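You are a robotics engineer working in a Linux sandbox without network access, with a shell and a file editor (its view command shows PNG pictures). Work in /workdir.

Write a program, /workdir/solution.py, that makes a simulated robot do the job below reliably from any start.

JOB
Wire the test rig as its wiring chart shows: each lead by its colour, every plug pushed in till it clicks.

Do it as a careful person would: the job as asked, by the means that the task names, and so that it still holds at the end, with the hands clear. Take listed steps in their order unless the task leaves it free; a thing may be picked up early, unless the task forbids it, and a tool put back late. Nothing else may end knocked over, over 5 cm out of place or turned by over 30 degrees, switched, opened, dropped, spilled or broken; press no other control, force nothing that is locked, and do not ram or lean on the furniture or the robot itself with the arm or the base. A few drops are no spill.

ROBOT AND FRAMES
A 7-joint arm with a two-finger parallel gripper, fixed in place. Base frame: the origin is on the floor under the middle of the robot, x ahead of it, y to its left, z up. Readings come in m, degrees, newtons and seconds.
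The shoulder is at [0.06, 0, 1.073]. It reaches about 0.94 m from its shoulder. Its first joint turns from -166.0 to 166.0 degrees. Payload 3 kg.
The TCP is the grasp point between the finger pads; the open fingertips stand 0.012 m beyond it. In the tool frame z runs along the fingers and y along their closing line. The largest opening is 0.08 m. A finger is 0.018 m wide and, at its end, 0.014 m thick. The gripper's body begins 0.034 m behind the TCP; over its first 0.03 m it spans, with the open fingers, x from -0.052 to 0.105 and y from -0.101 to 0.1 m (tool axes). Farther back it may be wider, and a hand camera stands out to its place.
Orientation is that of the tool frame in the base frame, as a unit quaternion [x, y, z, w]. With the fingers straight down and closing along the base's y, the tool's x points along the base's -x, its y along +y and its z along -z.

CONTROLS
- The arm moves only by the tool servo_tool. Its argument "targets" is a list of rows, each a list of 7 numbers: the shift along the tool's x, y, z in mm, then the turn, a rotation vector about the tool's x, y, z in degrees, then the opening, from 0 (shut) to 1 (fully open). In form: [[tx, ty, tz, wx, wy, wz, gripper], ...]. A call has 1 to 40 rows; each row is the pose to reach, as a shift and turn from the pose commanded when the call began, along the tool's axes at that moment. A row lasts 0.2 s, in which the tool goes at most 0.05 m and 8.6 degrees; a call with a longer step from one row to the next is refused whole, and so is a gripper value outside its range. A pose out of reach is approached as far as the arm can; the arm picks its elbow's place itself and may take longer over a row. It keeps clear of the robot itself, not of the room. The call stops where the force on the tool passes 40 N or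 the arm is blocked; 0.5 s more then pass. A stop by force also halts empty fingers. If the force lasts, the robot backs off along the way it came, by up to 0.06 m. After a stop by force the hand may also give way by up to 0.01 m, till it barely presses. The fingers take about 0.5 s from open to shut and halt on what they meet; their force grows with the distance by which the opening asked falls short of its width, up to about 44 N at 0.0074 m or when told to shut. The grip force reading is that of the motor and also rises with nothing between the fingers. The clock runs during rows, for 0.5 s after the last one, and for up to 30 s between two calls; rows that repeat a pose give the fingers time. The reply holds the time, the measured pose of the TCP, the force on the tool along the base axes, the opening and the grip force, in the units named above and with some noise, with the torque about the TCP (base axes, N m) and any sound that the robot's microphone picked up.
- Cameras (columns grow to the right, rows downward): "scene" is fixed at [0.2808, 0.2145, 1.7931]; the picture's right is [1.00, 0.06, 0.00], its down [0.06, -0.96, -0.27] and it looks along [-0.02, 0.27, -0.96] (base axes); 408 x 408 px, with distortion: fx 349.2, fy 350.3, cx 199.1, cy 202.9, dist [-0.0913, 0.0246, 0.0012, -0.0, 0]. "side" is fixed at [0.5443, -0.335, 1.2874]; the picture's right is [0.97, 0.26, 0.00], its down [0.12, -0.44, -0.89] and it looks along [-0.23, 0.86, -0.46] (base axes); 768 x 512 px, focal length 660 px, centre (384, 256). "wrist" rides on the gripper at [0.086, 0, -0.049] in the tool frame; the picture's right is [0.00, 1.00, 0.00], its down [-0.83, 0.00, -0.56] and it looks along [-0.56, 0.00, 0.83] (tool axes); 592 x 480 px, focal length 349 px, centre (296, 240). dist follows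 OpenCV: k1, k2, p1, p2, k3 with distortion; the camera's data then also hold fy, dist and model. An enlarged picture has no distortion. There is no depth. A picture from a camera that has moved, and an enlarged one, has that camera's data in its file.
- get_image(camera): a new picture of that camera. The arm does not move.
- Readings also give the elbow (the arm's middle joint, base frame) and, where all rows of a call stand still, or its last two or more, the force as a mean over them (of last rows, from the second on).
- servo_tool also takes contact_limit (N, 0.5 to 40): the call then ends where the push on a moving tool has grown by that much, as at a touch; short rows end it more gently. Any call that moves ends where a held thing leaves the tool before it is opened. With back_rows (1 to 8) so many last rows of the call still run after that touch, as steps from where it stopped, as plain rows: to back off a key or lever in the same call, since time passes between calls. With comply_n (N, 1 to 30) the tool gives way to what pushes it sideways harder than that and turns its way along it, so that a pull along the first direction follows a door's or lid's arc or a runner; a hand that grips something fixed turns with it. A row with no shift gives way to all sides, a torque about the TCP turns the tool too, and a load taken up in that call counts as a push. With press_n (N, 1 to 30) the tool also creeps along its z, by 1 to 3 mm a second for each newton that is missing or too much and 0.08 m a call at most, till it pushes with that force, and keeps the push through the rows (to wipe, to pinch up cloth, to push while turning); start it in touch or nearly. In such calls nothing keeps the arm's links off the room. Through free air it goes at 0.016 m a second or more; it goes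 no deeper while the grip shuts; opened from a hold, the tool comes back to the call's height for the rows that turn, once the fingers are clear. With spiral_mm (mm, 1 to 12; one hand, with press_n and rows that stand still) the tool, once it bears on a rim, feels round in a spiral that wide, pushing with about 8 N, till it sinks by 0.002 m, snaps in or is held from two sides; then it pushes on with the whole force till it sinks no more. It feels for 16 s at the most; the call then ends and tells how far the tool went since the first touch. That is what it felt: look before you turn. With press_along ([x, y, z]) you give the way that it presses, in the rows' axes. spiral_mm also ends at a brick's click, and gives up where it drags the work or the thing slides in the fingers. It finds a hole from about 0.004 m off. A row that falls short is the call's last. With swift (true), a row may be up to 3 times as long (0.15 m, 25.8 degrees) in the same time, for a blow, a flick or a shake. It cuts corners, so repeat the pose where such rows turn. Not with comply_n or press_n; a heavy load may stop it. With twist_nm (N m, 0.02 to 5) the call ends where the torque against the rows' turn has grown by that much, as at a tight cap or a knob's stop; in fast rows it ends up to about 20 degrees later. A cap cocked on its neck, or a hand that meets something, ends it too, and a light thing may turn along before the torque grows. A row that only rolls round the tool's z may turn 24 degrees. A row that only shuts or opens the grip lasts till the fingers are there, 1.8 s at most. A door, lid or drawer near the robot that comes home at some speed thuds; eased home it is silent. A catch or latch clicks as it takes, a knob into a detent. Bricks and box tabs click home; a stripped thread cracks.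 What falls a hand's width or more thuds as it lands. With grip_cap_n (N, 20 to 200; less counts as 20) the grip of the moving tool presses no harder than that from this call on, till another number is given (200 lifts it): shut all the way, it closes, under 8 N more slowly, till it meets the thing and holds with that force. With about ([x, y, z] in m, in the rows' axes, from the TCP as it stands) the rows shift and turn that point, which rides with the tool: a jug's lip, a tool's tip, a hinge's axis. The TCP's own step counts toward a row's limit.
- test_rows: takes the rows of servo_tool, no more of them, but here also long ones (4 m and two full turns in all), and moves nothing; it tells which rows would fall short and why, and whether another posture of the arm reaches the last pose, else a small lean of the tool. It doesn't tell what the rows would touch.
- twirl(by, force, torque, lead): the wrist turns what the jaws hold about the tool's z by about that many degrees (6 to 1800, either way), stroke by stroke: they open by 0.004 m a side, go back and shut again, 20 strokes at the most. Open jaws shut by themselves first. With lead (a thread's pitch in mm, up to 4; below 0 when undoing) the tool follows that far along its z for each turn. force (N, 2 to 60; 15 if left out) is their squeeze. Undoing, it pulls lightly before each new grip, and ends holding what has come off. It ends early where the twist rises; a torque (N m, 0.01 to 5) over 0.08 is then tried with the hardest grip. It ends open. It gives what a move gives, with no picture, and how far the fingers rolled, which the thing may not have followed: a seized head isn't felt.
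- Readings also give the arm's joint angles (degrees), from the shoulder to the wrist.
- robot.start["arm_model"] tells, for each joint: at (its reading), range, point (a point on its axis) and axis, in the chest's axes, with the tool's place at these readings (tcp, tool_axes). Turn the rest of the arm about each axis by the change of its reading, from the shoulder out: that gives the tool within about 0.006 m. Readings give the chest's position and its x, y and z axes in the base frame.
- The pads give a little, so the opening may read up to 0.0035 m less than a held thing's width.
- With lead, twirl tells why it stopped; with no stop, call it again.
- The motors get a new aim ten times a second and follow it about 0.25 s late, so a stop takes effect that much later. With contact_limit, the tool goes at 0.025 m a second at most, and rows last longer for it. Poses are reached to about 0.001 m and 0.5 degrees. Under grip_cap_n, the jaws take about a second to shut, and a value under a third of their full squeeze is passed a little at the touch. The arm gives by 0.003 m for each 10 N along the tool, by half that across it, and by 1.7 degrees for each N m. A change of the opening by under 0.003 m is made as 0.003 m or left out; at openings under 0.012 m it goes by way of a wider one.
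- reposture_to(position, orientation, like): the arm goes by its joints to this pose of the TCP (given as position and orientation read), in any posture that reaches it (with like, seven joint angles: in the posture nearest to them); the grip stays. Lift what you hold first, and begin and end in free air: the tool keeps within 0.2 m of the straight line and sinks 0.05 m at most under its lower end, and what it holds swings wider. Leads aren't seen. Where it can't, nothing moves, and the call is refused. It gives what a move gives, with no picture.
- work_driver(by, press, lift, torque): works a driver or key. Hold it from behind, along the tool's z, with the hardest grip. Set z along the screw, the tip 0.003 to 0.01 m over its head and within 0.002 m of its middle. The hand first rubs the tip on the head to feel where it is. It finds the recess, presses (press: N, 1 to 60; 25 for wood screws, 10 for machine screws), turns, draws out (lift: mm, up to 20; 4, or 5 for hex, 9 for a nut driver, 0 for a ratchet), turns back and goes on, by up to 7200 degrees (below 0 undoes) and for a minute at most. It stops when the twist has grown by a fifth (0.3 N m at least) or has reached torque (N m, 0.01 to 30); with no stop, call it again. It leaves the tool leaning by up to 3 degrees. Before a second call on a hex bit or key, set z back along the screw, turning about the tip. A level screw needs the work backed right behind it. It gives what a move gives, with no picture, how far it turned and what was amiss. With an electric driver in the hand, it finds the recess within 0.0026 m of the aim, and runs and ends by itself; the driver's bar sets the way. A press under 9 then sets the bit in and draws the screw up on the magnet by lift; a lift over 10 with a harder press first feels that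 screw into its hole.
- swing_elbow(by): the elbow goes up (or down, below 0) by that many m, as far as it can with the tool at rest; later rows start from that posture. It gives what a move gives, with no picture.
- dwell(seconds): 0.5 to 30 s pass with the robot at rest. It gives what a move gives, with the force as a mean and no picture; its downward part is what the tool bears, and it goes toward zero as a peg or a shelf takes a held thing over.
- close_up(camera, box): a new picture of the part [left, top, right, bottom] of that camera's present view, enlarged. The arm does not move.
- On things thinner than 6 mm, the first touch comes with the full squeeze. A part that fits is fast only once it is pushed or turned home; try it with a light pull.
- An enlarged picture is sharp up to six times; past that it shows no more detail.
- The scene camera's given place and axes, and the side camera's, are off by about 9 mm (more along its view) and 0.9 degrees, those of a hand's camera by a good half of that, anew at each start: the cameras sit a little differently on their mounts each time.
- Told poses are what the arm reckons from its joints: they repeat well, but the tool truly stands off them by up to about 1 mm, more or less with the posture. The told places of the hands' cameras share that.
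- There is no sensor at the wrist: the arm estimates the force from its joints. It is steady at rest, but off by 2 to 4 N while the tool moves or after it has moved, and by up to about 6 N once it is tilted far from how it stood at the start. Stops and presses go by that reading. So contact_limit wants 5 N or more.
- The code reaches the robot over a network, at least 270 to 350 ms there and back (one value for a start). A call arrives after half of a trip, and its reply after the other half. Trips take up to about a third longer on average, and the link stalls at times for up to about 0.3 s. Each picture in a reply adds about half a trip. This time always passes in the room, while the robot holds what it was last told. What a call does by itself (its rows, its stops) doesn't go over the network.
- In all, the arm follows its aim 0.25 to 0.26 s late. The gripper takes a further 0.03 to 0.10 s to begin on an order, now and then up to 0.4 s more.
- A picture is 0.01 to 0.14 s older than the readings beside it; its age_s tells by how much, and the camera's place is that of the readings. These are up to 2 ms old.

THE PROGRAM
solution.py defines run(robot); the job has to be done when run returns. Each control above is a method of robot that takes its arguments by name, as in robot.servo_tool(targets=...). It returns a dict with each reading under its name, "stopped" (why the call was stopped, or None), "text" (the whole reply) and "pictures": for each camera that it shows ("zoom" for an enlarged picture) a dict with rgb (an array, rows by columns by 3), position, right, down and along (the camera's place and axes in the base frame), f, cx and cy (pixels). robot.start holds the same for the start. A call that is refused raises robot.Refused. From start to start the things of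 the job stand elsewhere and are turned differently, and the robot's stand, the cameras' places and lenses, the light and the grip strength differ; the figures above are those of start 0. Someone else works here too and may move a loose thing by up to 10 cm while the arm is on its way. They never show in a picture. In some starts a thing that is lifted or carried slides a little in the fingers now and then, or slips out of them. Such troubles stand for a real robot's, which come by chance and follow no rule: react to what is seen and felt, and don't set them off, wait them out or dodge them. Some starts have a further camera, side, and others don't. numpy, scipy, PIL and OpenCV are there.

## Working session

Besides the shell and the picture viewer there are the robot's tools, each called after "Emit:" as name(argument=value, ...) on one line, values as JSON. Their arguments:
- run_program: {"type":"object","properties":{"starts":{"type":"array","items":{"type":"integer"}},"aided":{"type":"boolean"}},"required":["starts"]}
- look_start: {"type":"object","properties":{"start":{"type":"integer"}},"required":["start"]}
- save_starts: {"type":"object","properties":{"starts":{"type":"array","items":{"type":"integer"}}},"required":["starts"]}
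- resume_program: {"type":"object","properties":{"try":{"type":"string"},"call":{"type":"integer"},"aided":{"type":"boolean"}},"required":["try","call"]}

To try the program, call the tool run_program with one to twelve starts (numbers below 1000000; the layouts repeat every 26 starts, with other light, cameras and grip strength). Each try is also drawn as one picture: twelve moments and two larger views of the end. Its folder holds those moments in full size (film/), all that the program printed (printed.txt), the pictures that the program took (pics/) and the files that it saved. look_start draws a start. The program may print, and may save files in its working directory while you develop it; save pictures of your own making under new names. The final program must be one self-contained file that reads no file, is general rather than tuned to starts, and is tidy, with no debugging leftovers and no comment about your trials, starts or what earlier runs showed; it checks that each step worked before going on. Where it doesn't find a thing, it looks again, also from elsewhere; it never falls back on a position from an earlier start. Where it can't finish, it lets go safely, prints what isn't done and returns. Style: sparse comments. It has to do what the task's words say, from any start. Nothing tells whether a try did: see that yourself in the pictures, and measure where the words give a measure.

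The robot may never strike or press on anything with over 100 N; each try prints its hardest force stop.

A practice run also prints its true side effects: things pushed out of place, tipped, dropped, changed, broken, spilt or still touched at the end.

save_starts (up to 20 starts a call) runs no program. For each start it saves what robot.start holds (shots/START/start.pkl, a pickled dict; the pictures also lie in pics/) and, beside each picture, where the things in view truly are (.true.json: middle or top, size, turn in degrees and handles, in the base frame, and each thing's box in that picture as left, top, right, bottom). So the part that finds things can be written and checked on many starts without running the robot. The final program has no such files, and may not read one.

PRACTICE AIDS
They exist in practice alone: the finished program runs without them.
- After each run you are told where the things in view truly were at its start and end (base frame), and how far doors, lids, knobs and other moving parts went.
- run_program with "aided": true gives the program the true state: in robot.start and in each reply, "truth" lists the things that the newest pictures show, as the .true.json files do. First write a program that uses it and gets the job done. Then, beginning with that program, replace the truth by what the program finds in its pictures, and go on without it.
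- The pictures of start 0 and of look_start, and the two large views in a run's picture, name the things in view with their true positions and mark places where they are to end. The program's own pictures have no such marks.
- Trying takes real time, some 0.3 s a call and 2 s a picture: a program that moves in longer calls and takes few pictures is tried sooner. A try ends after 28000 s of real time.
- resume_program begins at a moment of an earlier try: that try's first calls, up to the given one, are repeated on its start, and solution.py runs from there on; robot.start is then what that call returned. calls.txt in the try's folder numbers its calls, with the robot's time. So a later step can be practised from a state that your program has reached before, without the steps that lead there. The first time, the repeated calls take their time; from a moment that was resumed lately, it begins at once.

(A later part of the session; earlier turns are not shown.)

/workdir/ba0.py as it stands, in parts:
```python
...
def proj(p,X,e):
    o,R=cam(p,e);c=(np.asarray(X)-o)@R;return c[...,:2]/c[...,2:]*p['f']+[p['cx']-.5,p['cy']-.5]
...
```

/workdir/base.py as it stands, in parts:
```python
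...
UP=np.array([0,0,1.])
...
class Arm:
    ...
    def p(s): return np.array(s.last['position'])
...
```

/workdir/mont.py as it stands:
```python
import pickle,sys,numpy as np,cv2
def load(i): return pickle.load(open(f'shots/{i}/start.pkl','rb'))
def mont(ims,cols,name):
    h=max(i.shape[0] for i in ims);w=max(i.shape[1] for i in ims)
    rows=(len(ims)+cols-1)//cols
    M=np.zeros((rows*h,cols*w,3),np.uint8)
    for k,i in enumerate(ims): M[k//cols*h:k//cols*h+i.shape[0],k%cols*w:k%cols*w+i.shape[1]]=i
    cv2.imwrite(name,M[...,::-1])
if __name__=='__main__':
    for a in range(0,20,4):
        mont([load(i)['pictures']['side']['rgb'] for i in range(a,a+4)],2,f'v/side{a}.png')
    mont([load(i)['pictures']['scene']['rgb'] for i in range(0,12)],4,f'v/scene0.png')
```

```bash
cd /workdir; grep -v -E '^(joint|elbow|chest|orientation|position|time|grip_|torque|ft_f|mean f)' runs/005_start0/printed.txt | cut -c1-260; python3 -c "
from mont import *
L=pickle.load(open('runs/005_start0/log.pkl','rb'))
g=lambda l:cv2.resize(list(l[1]['pictures'].values())[0]['rgb'],(500,380))
mont([g(l) for l in L][:16],4,'v/a.png');mont([g(l) for l in L][17:],4,'v/b.png')"
```

```text
[{'name': 'blue plug', 'centre': [0.122, 0.732, 0.746], 'size': [0.013, 0.013, 0.048], 'yaw': -16.0, 'tilt': 90, 'foot_top_z': [0.74, 0.753]}, {'name': 'blue plug', 'centre': [0.172, 0.718, 0.746], 'size': [0.013, 0.013, 0.048], 'yaw': -16.0, 'tilt': 90, 'foot
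above 4.1 [ 19.5 -66.6  30.5] [-0.8 -0.4  2. ] 0.0283 0.1 None {}
down 6.9 [ 18.1 -66.7 -31.1] [-1.5 -0.4  2.5] 0.0283 0.0 None {}
shut 8.6 [ 18.1 -66.6 -31.1] [-1.5 -0.4  2.5] 0.0118 44.3 None {'mean force': [-1.22, 0.79, 2.45]}
[0.00201511 0.         0.00805465] [-9.77089330e-01  3.49273081e-04  2.12829321e-01]
lift 10.4 [ 23.3 -75.6   8.8] [-0.8  0.   1.4] 0.0118 43.9 None {}
front 12.5 [  0.1 -45.6   8.5] [ 1.4 -1.4  0.2] 0.0118 43.8 None {}
near 14.7 [ -0.6 -29.7   7.4] [ 0.1 -0.6  0.4] 0.0118 44.3 None {}
[-0.60404753 -3.97973989 -0.86759877] [ 0.02317414 -0.05768205  0.08276377]
near 16.0 [  0.4 -28.1   8.9] [-0.6 -0.6  0.9] 0.0118 44.1 None {}
[ 0.388652   -2.42585841  0.63240123] [ 0.00751006 -0.06411799 -0.06619601]
near 17.4 [ -0.4 -28.9   7.7] [-1.7  0.1  0.5] 0.0118 44.4 None {}
[-0.39054004 -3.20229887 -0.56759877] [ 0.02317414 -0.05768205  0.08276377]
in 19.2 [ -0.6 -26.1   7.9] [-1.2 -1.5  0.3] 0.0118 44.0 None {'mean force': [-1.82, -0.38, 0.29]}
in 20.7 [ -0.5 -24.6   8.1] [-0.9 -0.9  1.3] 0.0118 44.2 None {'mean force': [-1.22, 0.04, 1.25]}
in 22.1 [ -0.6 -24.2   8.1] [-0.8 -4.6  1.4] 0.0118 44.3 None {'mean force': [-3.81, -2.67, 1.47]}
in 23.6 [ -1.  -23.7   7.5] [-0.3 -9.3  0.8] 0.0118 44.3 None {'mean force': [-6.71, -6.46, 0.84]}
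in 25.0 [ -0.2 -20.5   5.8] [ 1.  -6.9 -2. ] 0.0118 44.6 None {'mean force': [-5.5, -6.76, -1.68]}
in 26.4 [  0.1 -19.3   5.8] [ 2.4 -9.2 -1.8] 0.0118 44.5 None {'mean force': [-4.75, -8.34, -1.8]}
in 27.8 [ -0.2 -17.9   5.7] [  3.6 -12.5  -1.6] 0.0118 43.6 None {'mean force': [-6.52, -11.64, -1.56]}
in 29.3 [ -0.2 -16.5   5.5] [  2.6 -10.7  -1.1] 0.0118 43.9 None {'mean force': [-5.82, -9.59, -0.95]}
in 30.7 [ -0.1 -14.6   5.4] [  2.9 -12.8   0.7] 0.0118 44.3 None {'mean force': [-7.07, -10.84, 0.6], 'heard': 'snap'}
in 32.1 [ -0.2 -14.6   5.4] [  5.6 -20.    2.2] 0.0118 43.9 None {'mean force': [-10.15, -18.29, 2.24]}
in 33.5 [ -0.2 -14.6   5.4] [  7.4 -24.5   3. ] 0.0118 44.5 None {'mean force': [-12.2, -22.56, 3.04]}
in 35.0 [ -0.2 -14.6   5.4] [  8.  -30.4   4.1] 0.0118 43.8 None {'mean force': [-15.74, -27.37, 4.11]}
open 38.0 [ -0.4 -14.1   4.6] [-1.1 -0.2  1. ] 0.0278 0.0 None {'mean force': [-1.1, 0.26, 1.41]}
[{'name': 'blue plug', 'centre': [0.118, 0.754, 0.747], 'size': [0.013, 0.013, 0.048], 'yaw': -26.0, 'tilt': 90, 'foot_top_z': [0.74, 0.754]}]
above 42.3 [-173.2  -78.8   30.6] [ 0.3 -0.7  1.1] 0.0278 0.2 None {}
down 45.0 [-173.2  -80.4  -30.8] [-0.7 -0.4  1.6] 0.0278 0.0 None {}
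shut 46.7 [-173.   -80.3  -30.8] [-0.5 -0.5  1.8] 0.012 43.9 None {'mean force': [-0.8, 0.02, 1.63]}
[0.00123132 0.         0.00801841] [-0.97823993  0.00490497  0.20741884]
lift 48.7 [-169.5  -89.5    8.8] [-2.3 -0.3  0.5] 0.012 43.7 None {}
front 51.5 [ -0.1 -45.2   8.4] [-3.1 -0.8  0.1] 0.012 43.6 None {}
near 53.7 [ -0.4 -30.7   7.5] [-0.9 -0.8  0.7] 0.012 43.7 None {}
[-0.35124049 -4.21100969 -0.60919387] [-0.19620246  0.10724914 -0.15120823]
near 54.9 [  0.  -28.5   8.3] [-1.2 -2.9  0. ] 0.012 44.3 None {}
[ 0.00618957 -2.01960745  0.19080613] [ 0.37588    -0.29062673  0.15210023]
near 56.1 [  0.2 -29.7   8.4] [-0.8 -0.1  0.7] 0.012 44.1 None {}
[ 0.21619506 -3.22206232  0.29080613] [-0.19620246  0.10724914 -0.15120823]
in 58.0 [  0.  -27.4   8.4] [-0.7 -0.1  0.5] 0.012 44.0 None {'mean force': [-0.89, 0.44, 0.37]}
in 59.4 [ -0.2 -26.    8.3] [-1.1 -3.5  0.7] 0.012 44.0 None {'mean force': [-3.1, -1.46, 0.75]}
in 60.9 [ -0.3 -25.9   8.3] [-0.5 -9.   1.6] 0.012 44.4 None {'mean force': [-6.93, -6.04, 1.88]}
in 62.3 [ -0.1 -22.9   5.3] [ 0.1 -4.  -3.3] 0.012 44.1 None {'mean force': [-5.36, -5.39, -1.67]}
in 63.8 [ -0.1 -21.6   5.3] [-0.6 -6.7 -4.1] 0.012 44.4 None {'mean force': [-5.05, -4.07, -4.14]}
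in 65.2 [ -0.2 -20.2   5.2] [-0.6 -8.9 -3.3] 0.012 44.1 None {'mean force': [-6.8, -5.88, -3.25]}
in 66.6 [  0.  -18.6   5.8] [-1.5 -9.1 -4.1] 0.0118 43.7 None {'mean force': [-7.4, -5.53, -3.92]}
in 68.0 [ -0.  -18.1   5.8] [ -0.6 -12.7  -3.5] 0.0118 43.8 None {'mean force': [-9.49, -8.58, -3.71]}
in 69.5 [  0.2 -16.3   5.9] [  0.6 -15.2  -2.7] 0.0118 44.5 None {'mean force': [-10.23, -11.19, -2.75], 'heard': 'snap'}
in 70.9 [  0.  -16.3   5.9] [  4.  -23.4  -0.5] 0.0118 43.8 None {'mean force': [-13.5, -19.12, -0.57]}
in 72.4 [  0.  -16.3   5.9] [  4.8 -29.4   0.9] 0.0118 44.1 None {'mean force': [-17.5, -24.39, 0.9]}
open 75.8 [  0.  -16.3   5.8] [-1.4 -2.   0.3] 0.0278 0.1 None {'mean force': [-2.45, -0.57, 0.39]}
[{'name': 'white plug', 'centre': [0.316, 0.548, 0.747], 'size': [0.013, 0.013, 0.052], 'yaw': -61.0, 'tilt': 87, 'foot_top_z': [0.739, 0.755]}, {'name': 'white plug', 'centre': [0.34, 0.512, 0.746], 'size': [0.013, 0.013, 0.052], 'yaw': -56.0, 'tilt': 90, 'fo
above 80.6 [-118.5  -96.3   31.1] [-1.7 -0.4  2. ] 0.0278 0.0 None {}
down 83.3 [-118.5  -95.7  -31.3] [-0.7 -0.8  1.7] 0.0278 0.0 None {}
shut 85.0 [-118.5  -95.7  -31.2] [-0.7 -0.7  1.6] 0.0118 44.2 None {'mean force': [-1.06, -0.1, 1.65]}
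[0.00218424 0.         0.00750948] [-9.77803360e-01 -2.98626746e-04  2.09524461e-01]
lift 86.9 [-120.  -106.1    8.7] [-0.8  0.   0.1] 0.0118 44.0 None {}
front 89.4 [  0.1 -49.2   7.7] [-1.3 -0.3  0.8] 0.0118 44.3 None {}
near 91.6 [ -1.  -32.8   7.9] [-0.6 -3.   0.8] 0.0118 44.0 None {}
[-1.04094768 -3.40437635  0.08048773] [ 0.05120838 -0.16935615 -0.07079516]
near 93.1 [  0.4 -32.1   7.8] [-1.4 -1.6  0.8] 0.0118 44.3 None {}
[ 0.44535003 -2.62918662 -0.01951227] [-0.07014942  0.25530071  0.45586244]
near 94.3 [  0.7 -32.1   7.6] [-2.2 -1.1  1.8] 0.0118 43.9 None {}
[ 0.7281923  -2.6296869  -0.21951227] [ 0.05120838 -0.16935615 -0.07079516]
in 96.3 [  0.2 -30.3   7.7] [-1.  -1.6 -0.1] 0.0118 43.9 None {'mean force': [-1.81, -0.32, -0.21]}
in 97.7 [  0.2 -29.4   7.8] [-0.  -2.8  0.3] 0.0118 44.5 None {'mean force': [-1.86, -1.79, 0.43]}
in 99.2 [  0.2 -29.4   7.8] [  0.7 -10.9   2.5] 0.0118 44.0 None {'mean force': [-7.41, -8.12, 2.41]}
in 100.7 [  0.2 -29.4   7.9] [  0.1 -18.    4. ] 0.0118 43.7 None {'mean force': [-12.72, -12.71, 3.98]}
in 102.1 [  0.2 -29.4   8. ] [  1.5 -24.8   5.7] 0.0118 44.0 None {'mean force': [-16.56, -18.64, 5.81]}
in 103.5 [  0.2 -29.3   8. ] [  0.9 -31.7   7.4] 0.0118 44.5 None {'mean force': [-21.73, -23.05, 7.48]}
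open 107.0 [  0.2 -28.9   6.9] [-0.9 -0.8  0.7] 0.0278 0.1 None {'mean force': [-1.32, -0.27, 0.57]}
[{'name': 'white plug', 'centre': [0.325, 0.545, 0.747], 'size': [0.013, 0.013, 0.052], 'yaw': -2.0, 'tilt': 90, 'foot_top_z': [0.741, 0.754]}, {'name': 'white plug', 'centre': [0.466, 0.477, 0.747], 'size': [0.013, 0.013, 0.052], 'yaw': -53.0, 'tilt': 90, 'fo
above 112.1 [ 18.2 -82.4  32.7] [ 0.3 -0.3  1.2] 0.0278 0.1 None {}
down 114.9 [ 18.5 -82.8 -30.8] [-1.8 -0.7  1.5] 0.0278 0.1 None {}
shut 116.6 [ 18.6 -82.9 -30.9] [-1.8 -0.8  1.6] 0.0118 44.1 None {'mean force': [-1.88, 0.76, 1.49]}
[0.00219366 0.         0.00740689] [-0.97745224 -0.00587865  0.21107477]
lift 118.6 [ 26.3 -90.2   9.7] [-0.8 -0.1  0. ] 0.0118 43.8 None {}
front 121.1 [ -0.3 -48.6   7.3] [ 0.5 -0.8  0.3] 0.0118 43.9 None {}
near 123.5 [  0.  -33.2   7.8] [ 0.6 -0.8 -0.1] 0.0118 44.0 None {}
[ 0.01903545 -3.8186355   0.0788769 ] [ 0.15643409 -0.12565348 -0.08185219]
near 124.7 [ -0.1 -31.9   8. ] [-0.9 -1.6 -0.1] 0.0118 44.0 None {}
[-0.1201344  -2.54559514  0.2788769 ] [-0.10794504  0.25807805  0.09652011]
near 126.0 [  0.7 -32.6   7.7] [-0.9 -1.1  0.2] 0.0118 43.7 None {}
[ 0.7271417  -3.25420168 -0.0211231 ] [ 0.16743013 -0.13019645  0.02336667]
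in 127.9 [  0.4 -30.8   7.6] [-0.4 -0.8  0.7] 0.0118 44.5 None {'mean force': [-0.78, -0.25, 0.54]}
in 129.4 [  0.2 -30.    7.7] [ 0.1 -5.   1.6] 0.0118 43.7 None {'mean force': [-3.53, -3.51, 1.5]}
in 130.9 [  0.2 -30.    7.8] [  0.5 -12.    3.3] 0.0118 44.1 None {'mean force': [-7.99, -8.93, 3.29]}
in 132.3 [  0.2 -30.    7.8] [  1.5 -16.5   4.3] 0.0118 44.2 None {'mean force': [-10.58, -12.76, 4.32]}
in 133.8 [  0.1 -29.9   7.9] [  3.2 -25.6   6.5] 0.0118 44.4 None {'mean force': [-15.69, -20.42, 6.58]}
in 135.2 [ -0.  -29.9   7.9] [  4.  -29.6   7.5] 0.0118 43.8 None {'mean force': [-18.06, -23.9, 7.54]}
open 138.4 [ -0.  -29.2   7.3] [-0.2 -1.1  0.9] 0.0278 0.0 None {'mean force': [-1.07, -0.63, 0.9]}
```

View /workdir/v/a.png

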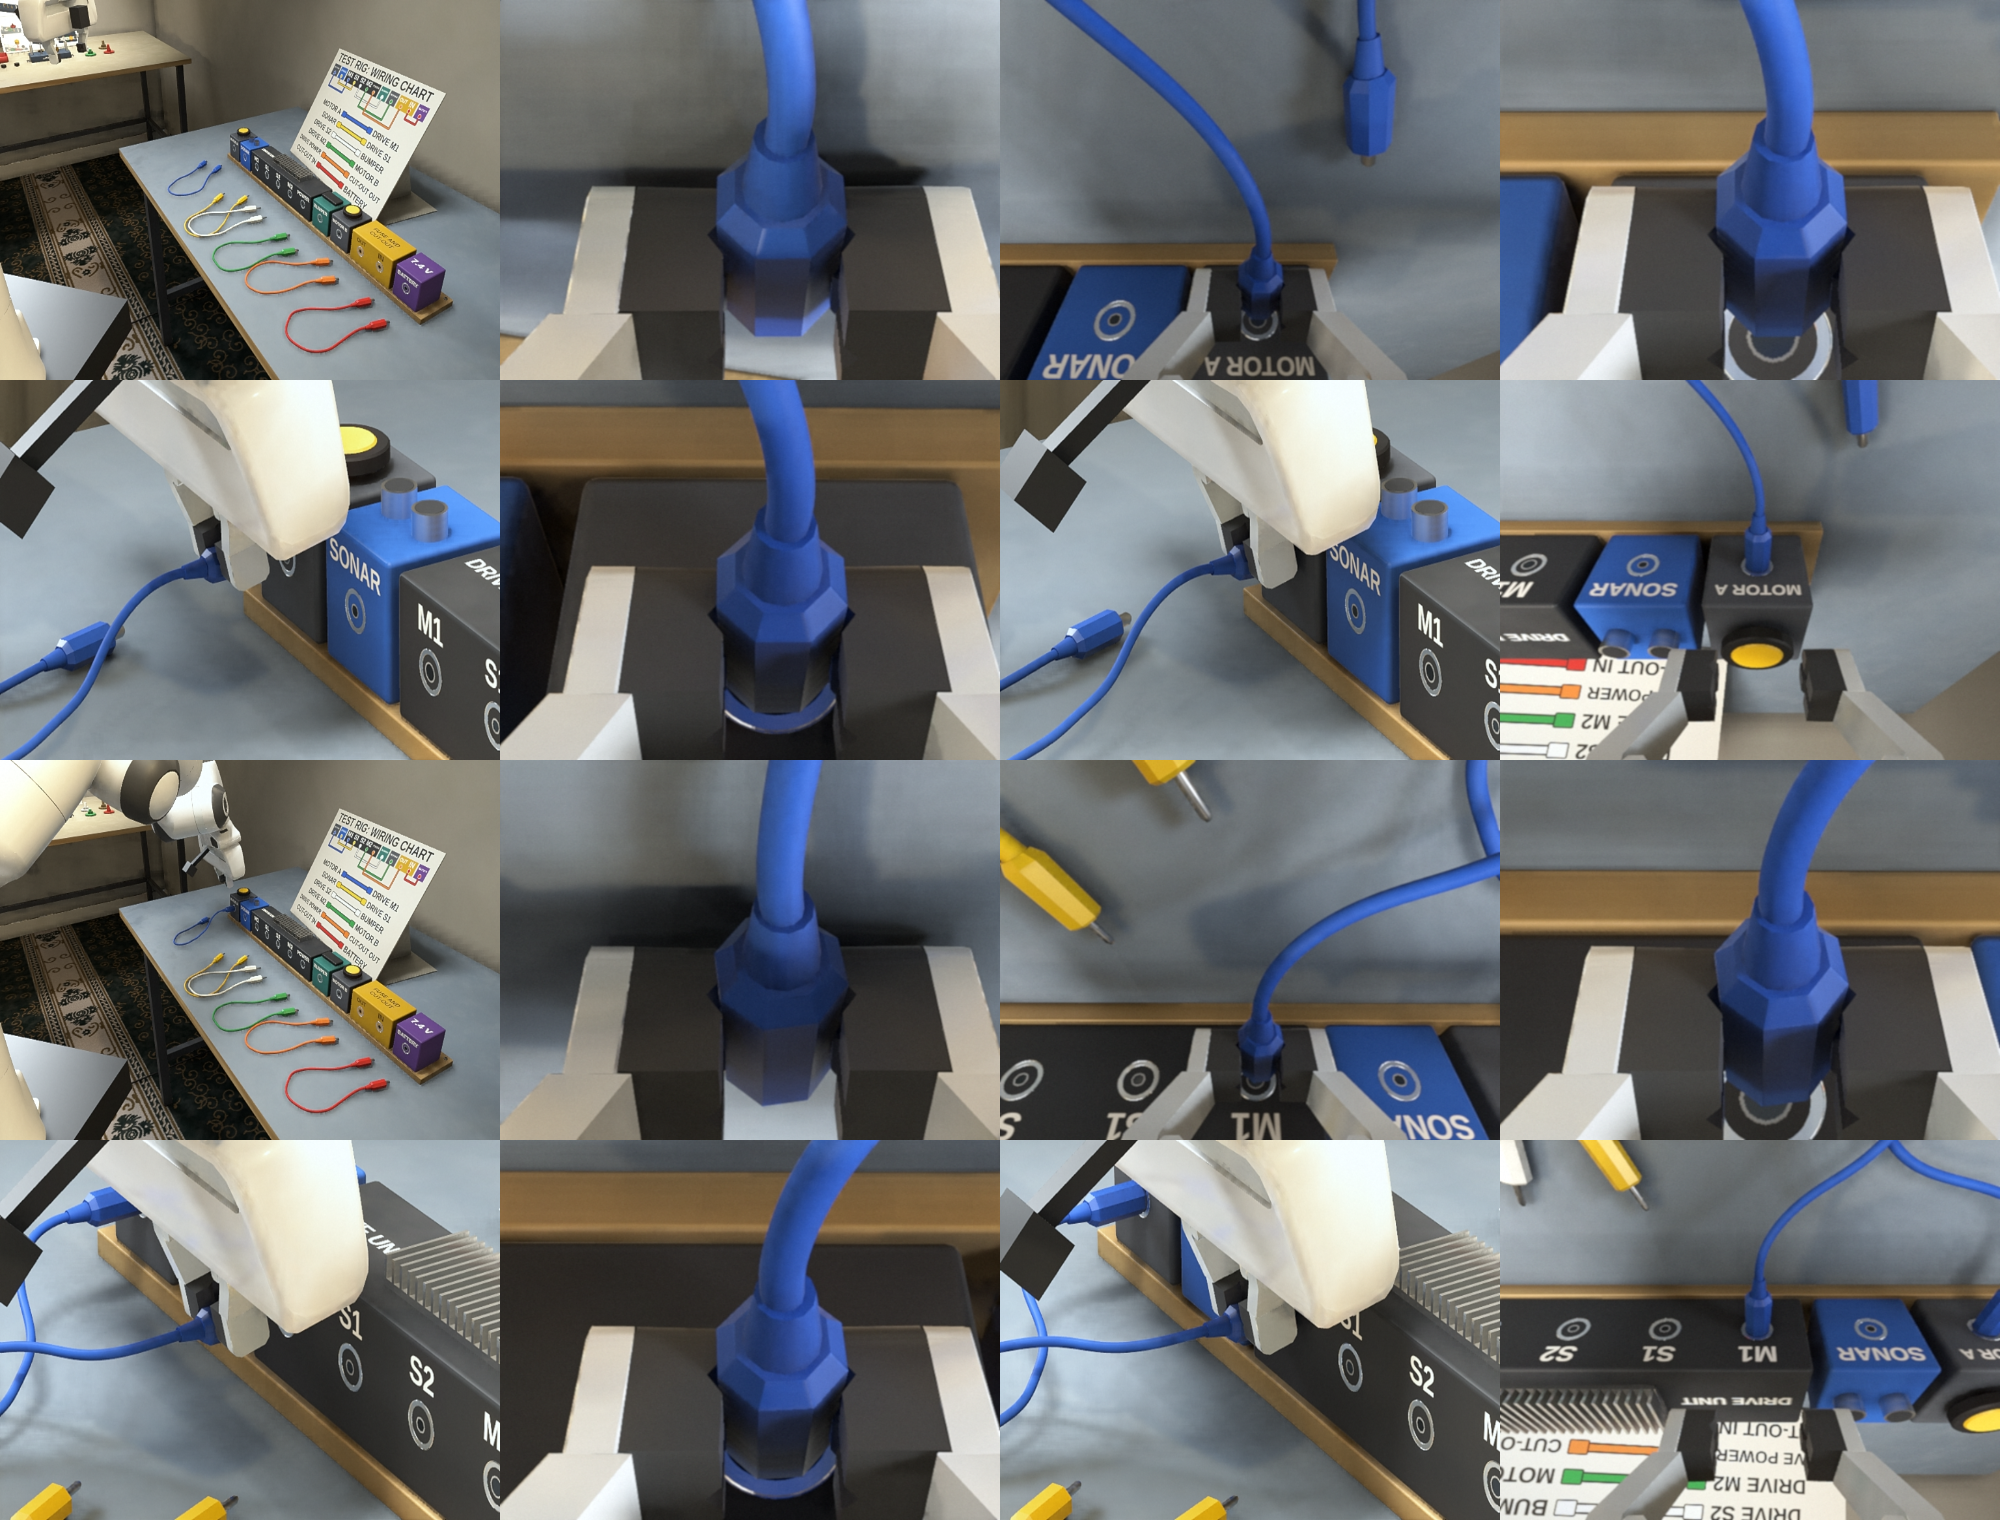

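View /workdir/v/b.png

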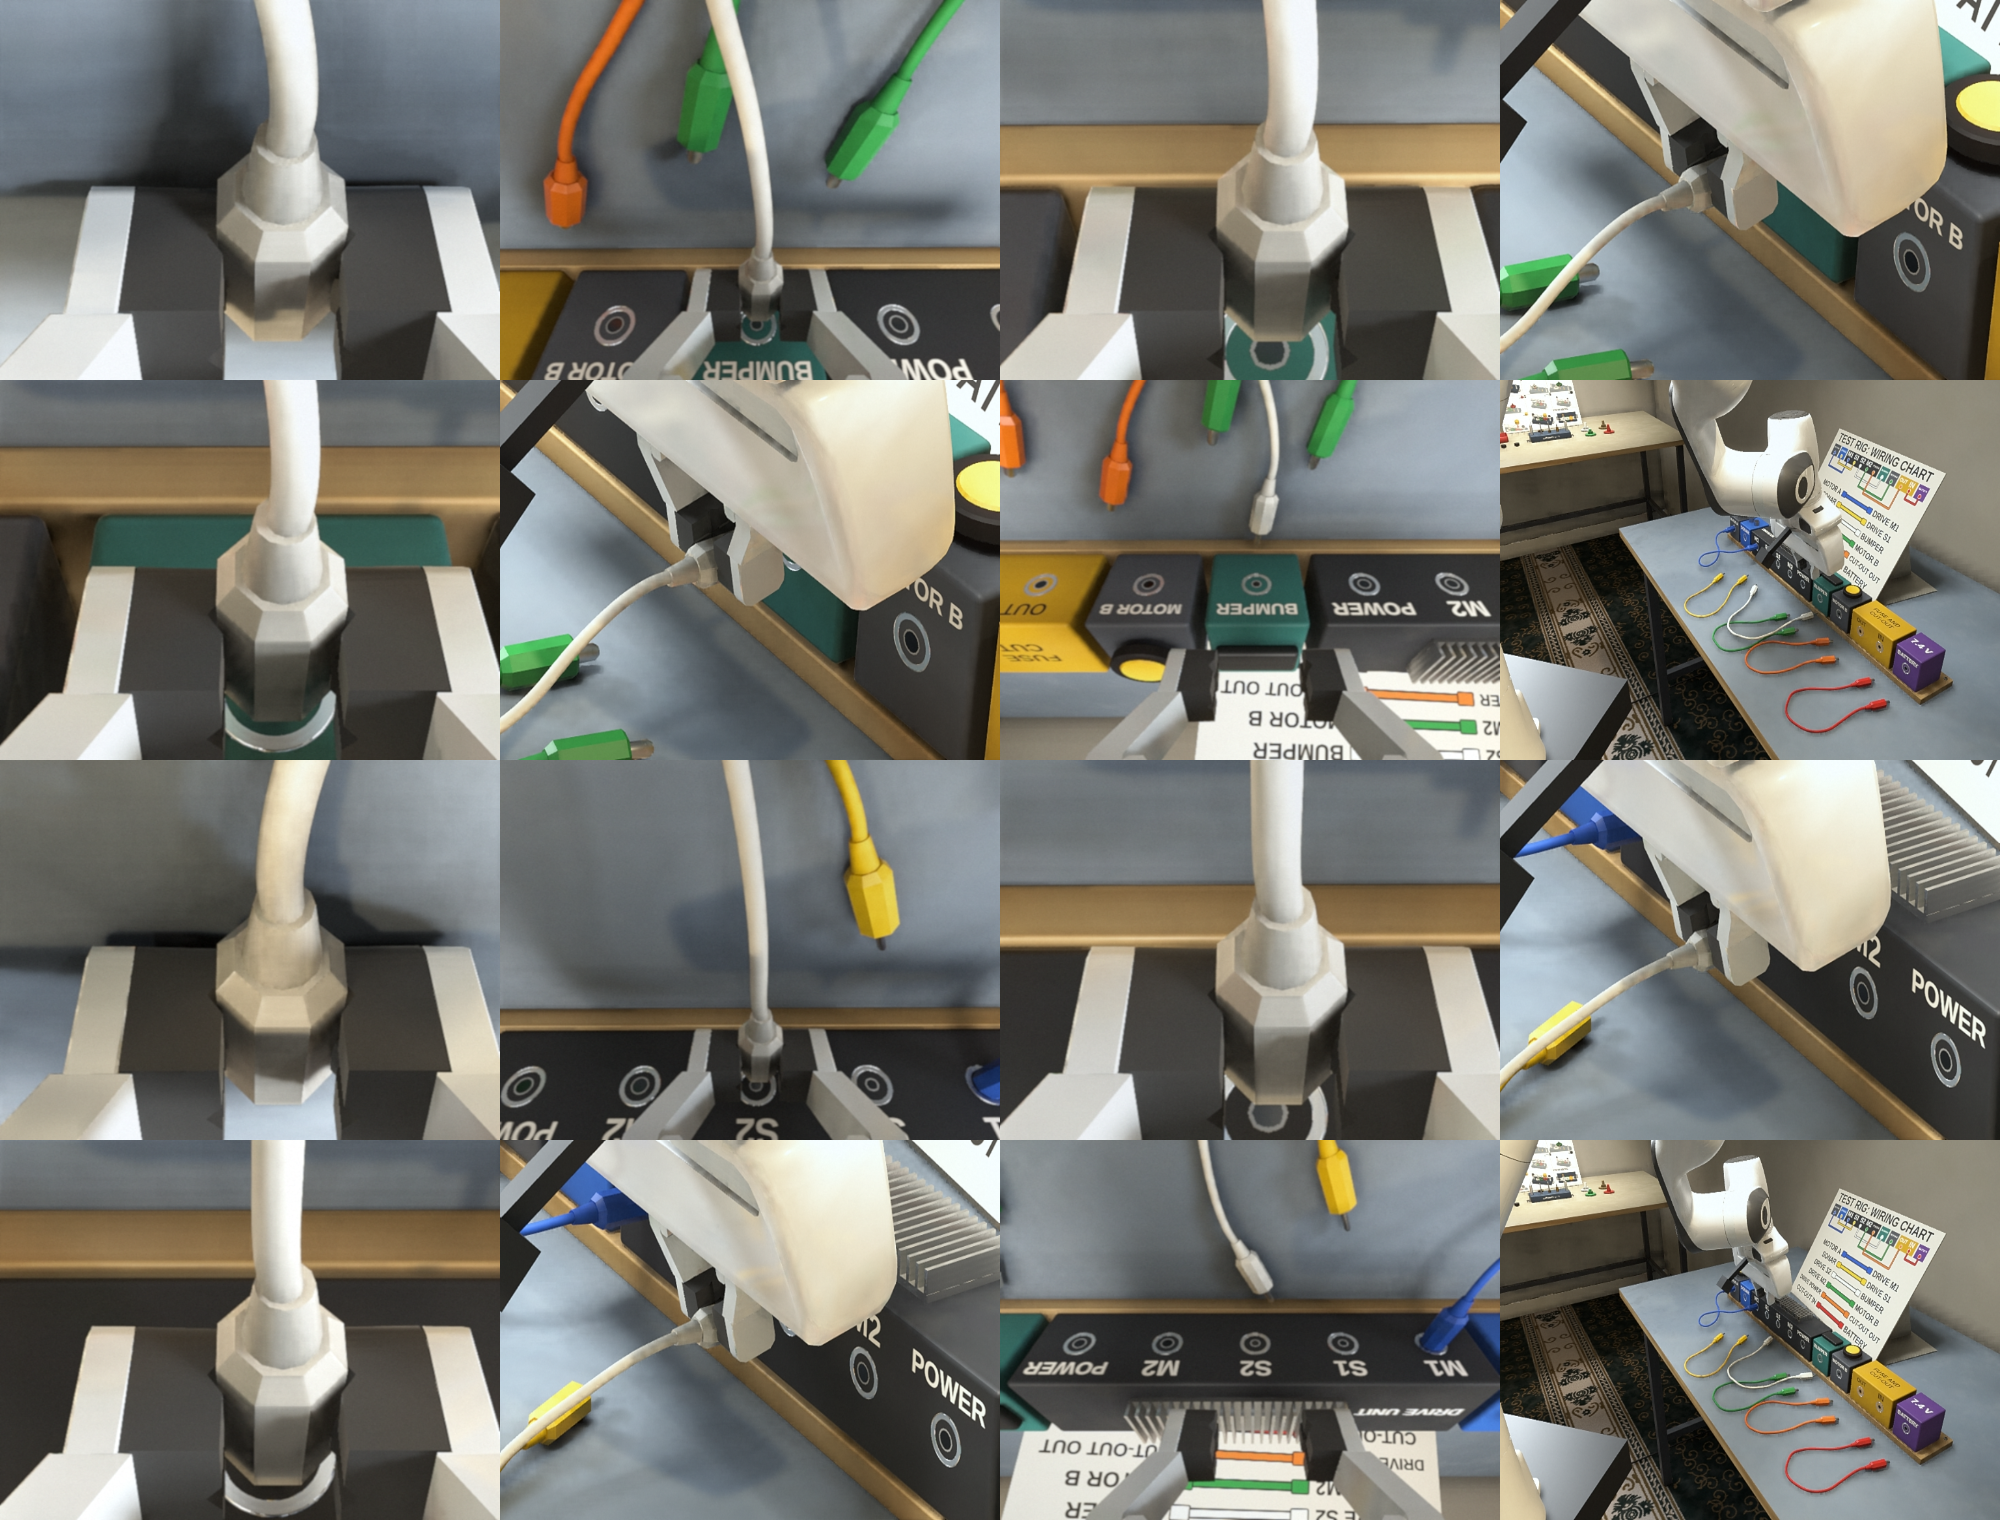

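```bash
cd /workdir; cat > ba2.py <<'E'
import io,contextlib
with contextlib.redirect_stdout(io.StringIO()):
    from ba1 import *
U=np.array([0,64,128,180,232,284,336,400,464,528,580,644])/1000
def S3(y): return np.r_[y[6:8],0.782]+U[:,None]*np.array([np.cos(y[8]),np.sin(y[8]),0])
def res3(y):
    S=S3(y);return np.concatenate([(proj(P[v],S[k],y[:6])-[a,b])*349/P[v]['f'] for v,k,a,b in obs]+[y[:3]/0.01*.3,y[3:6]/0.02*.3])
r=least_squares(res3,np.r_[x[:8],x[9]]);y=r.x;print(y.round(5),r.fun.std());pickle.dump(y,open('y1.pkl','wb'))
o=S3(y)[0];u=np.array([np.cos(y[8]),np.sin(y[8]),0]);n=np.cross(UP,u)
def plane(p,O,a,b,A,B,s):
    X=O+np.arange(*A,s)[None,:,None]*a+np.arange(*B,s)[::-1,None,None]*b
    m=proj(p,X,y[:6]).astype(np.float32);im=cv2.remap(p['rgb'],m[...,0],m[...,1],cv2.INTER_CUBIC)
    for t in np.arange(np.ceil(A[0]*100),A[1]*100):
        c=int(round((t/100-A[0])/s));im[::4,c]=255;cv2.putText(im,str(int(t)),(c,12),0,.4,(255,0,255))
    for t in np.arange(np.ceil(B[0]*100),B[1]*100):
        c=im.shape[0]-1-int(round((t/100-B[0])/s));im[c,::4]=255;cv2.putText(im,str(int(t)),(0,c),0,.4,(255,0,255))
    return im
T=o*[1,1,0]+UP*.74
mont([plane(P[0],T,u,UP,(-.06,.24),(-.01,.1),.00025),plane(P[3],T+UP*.076,u,n,(-.06,.24),(-.02,.08),.00025),plane(P[0],T,u,n,(-.06,.24),(-.04,.03),.00025)],1,'v/a.png')
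def tri(obs):
    return ((least_squares(lambda X:np.concatenate([proj(P[v],X,y[:6])-[a,b] for v,a,b in obs]),o).x-T)@np.array([u,n,UP]).T*1000).round(1)
print('discA',tri([(0,389,316),(1,1023-592,282),(2,1593-1184,370),(4,1136-592,280)]))
print('discB',tri([(8,1693-1184,1217-960),(9,395,1806-1440),(10,991-592,1756-1440),(4,771-592,281)]))
print('board corner',tri([(0,436,199),(1,1033-592,114)]))
E
python3 ba2.py
```

```text
[-3.1200e-03  2.0500e-03  2.5000e-04 -9.3600e-03 -2.1600e-03  2.5000e-03
  2.0541e-01  7.7709e-01 -7.8461e-01] 0.3604372804157149
discA [-1.3 31.8 82.2]
discB [ 563.9 -224.1  279.7]
board corner [-41.7  -3.    4.6]
```

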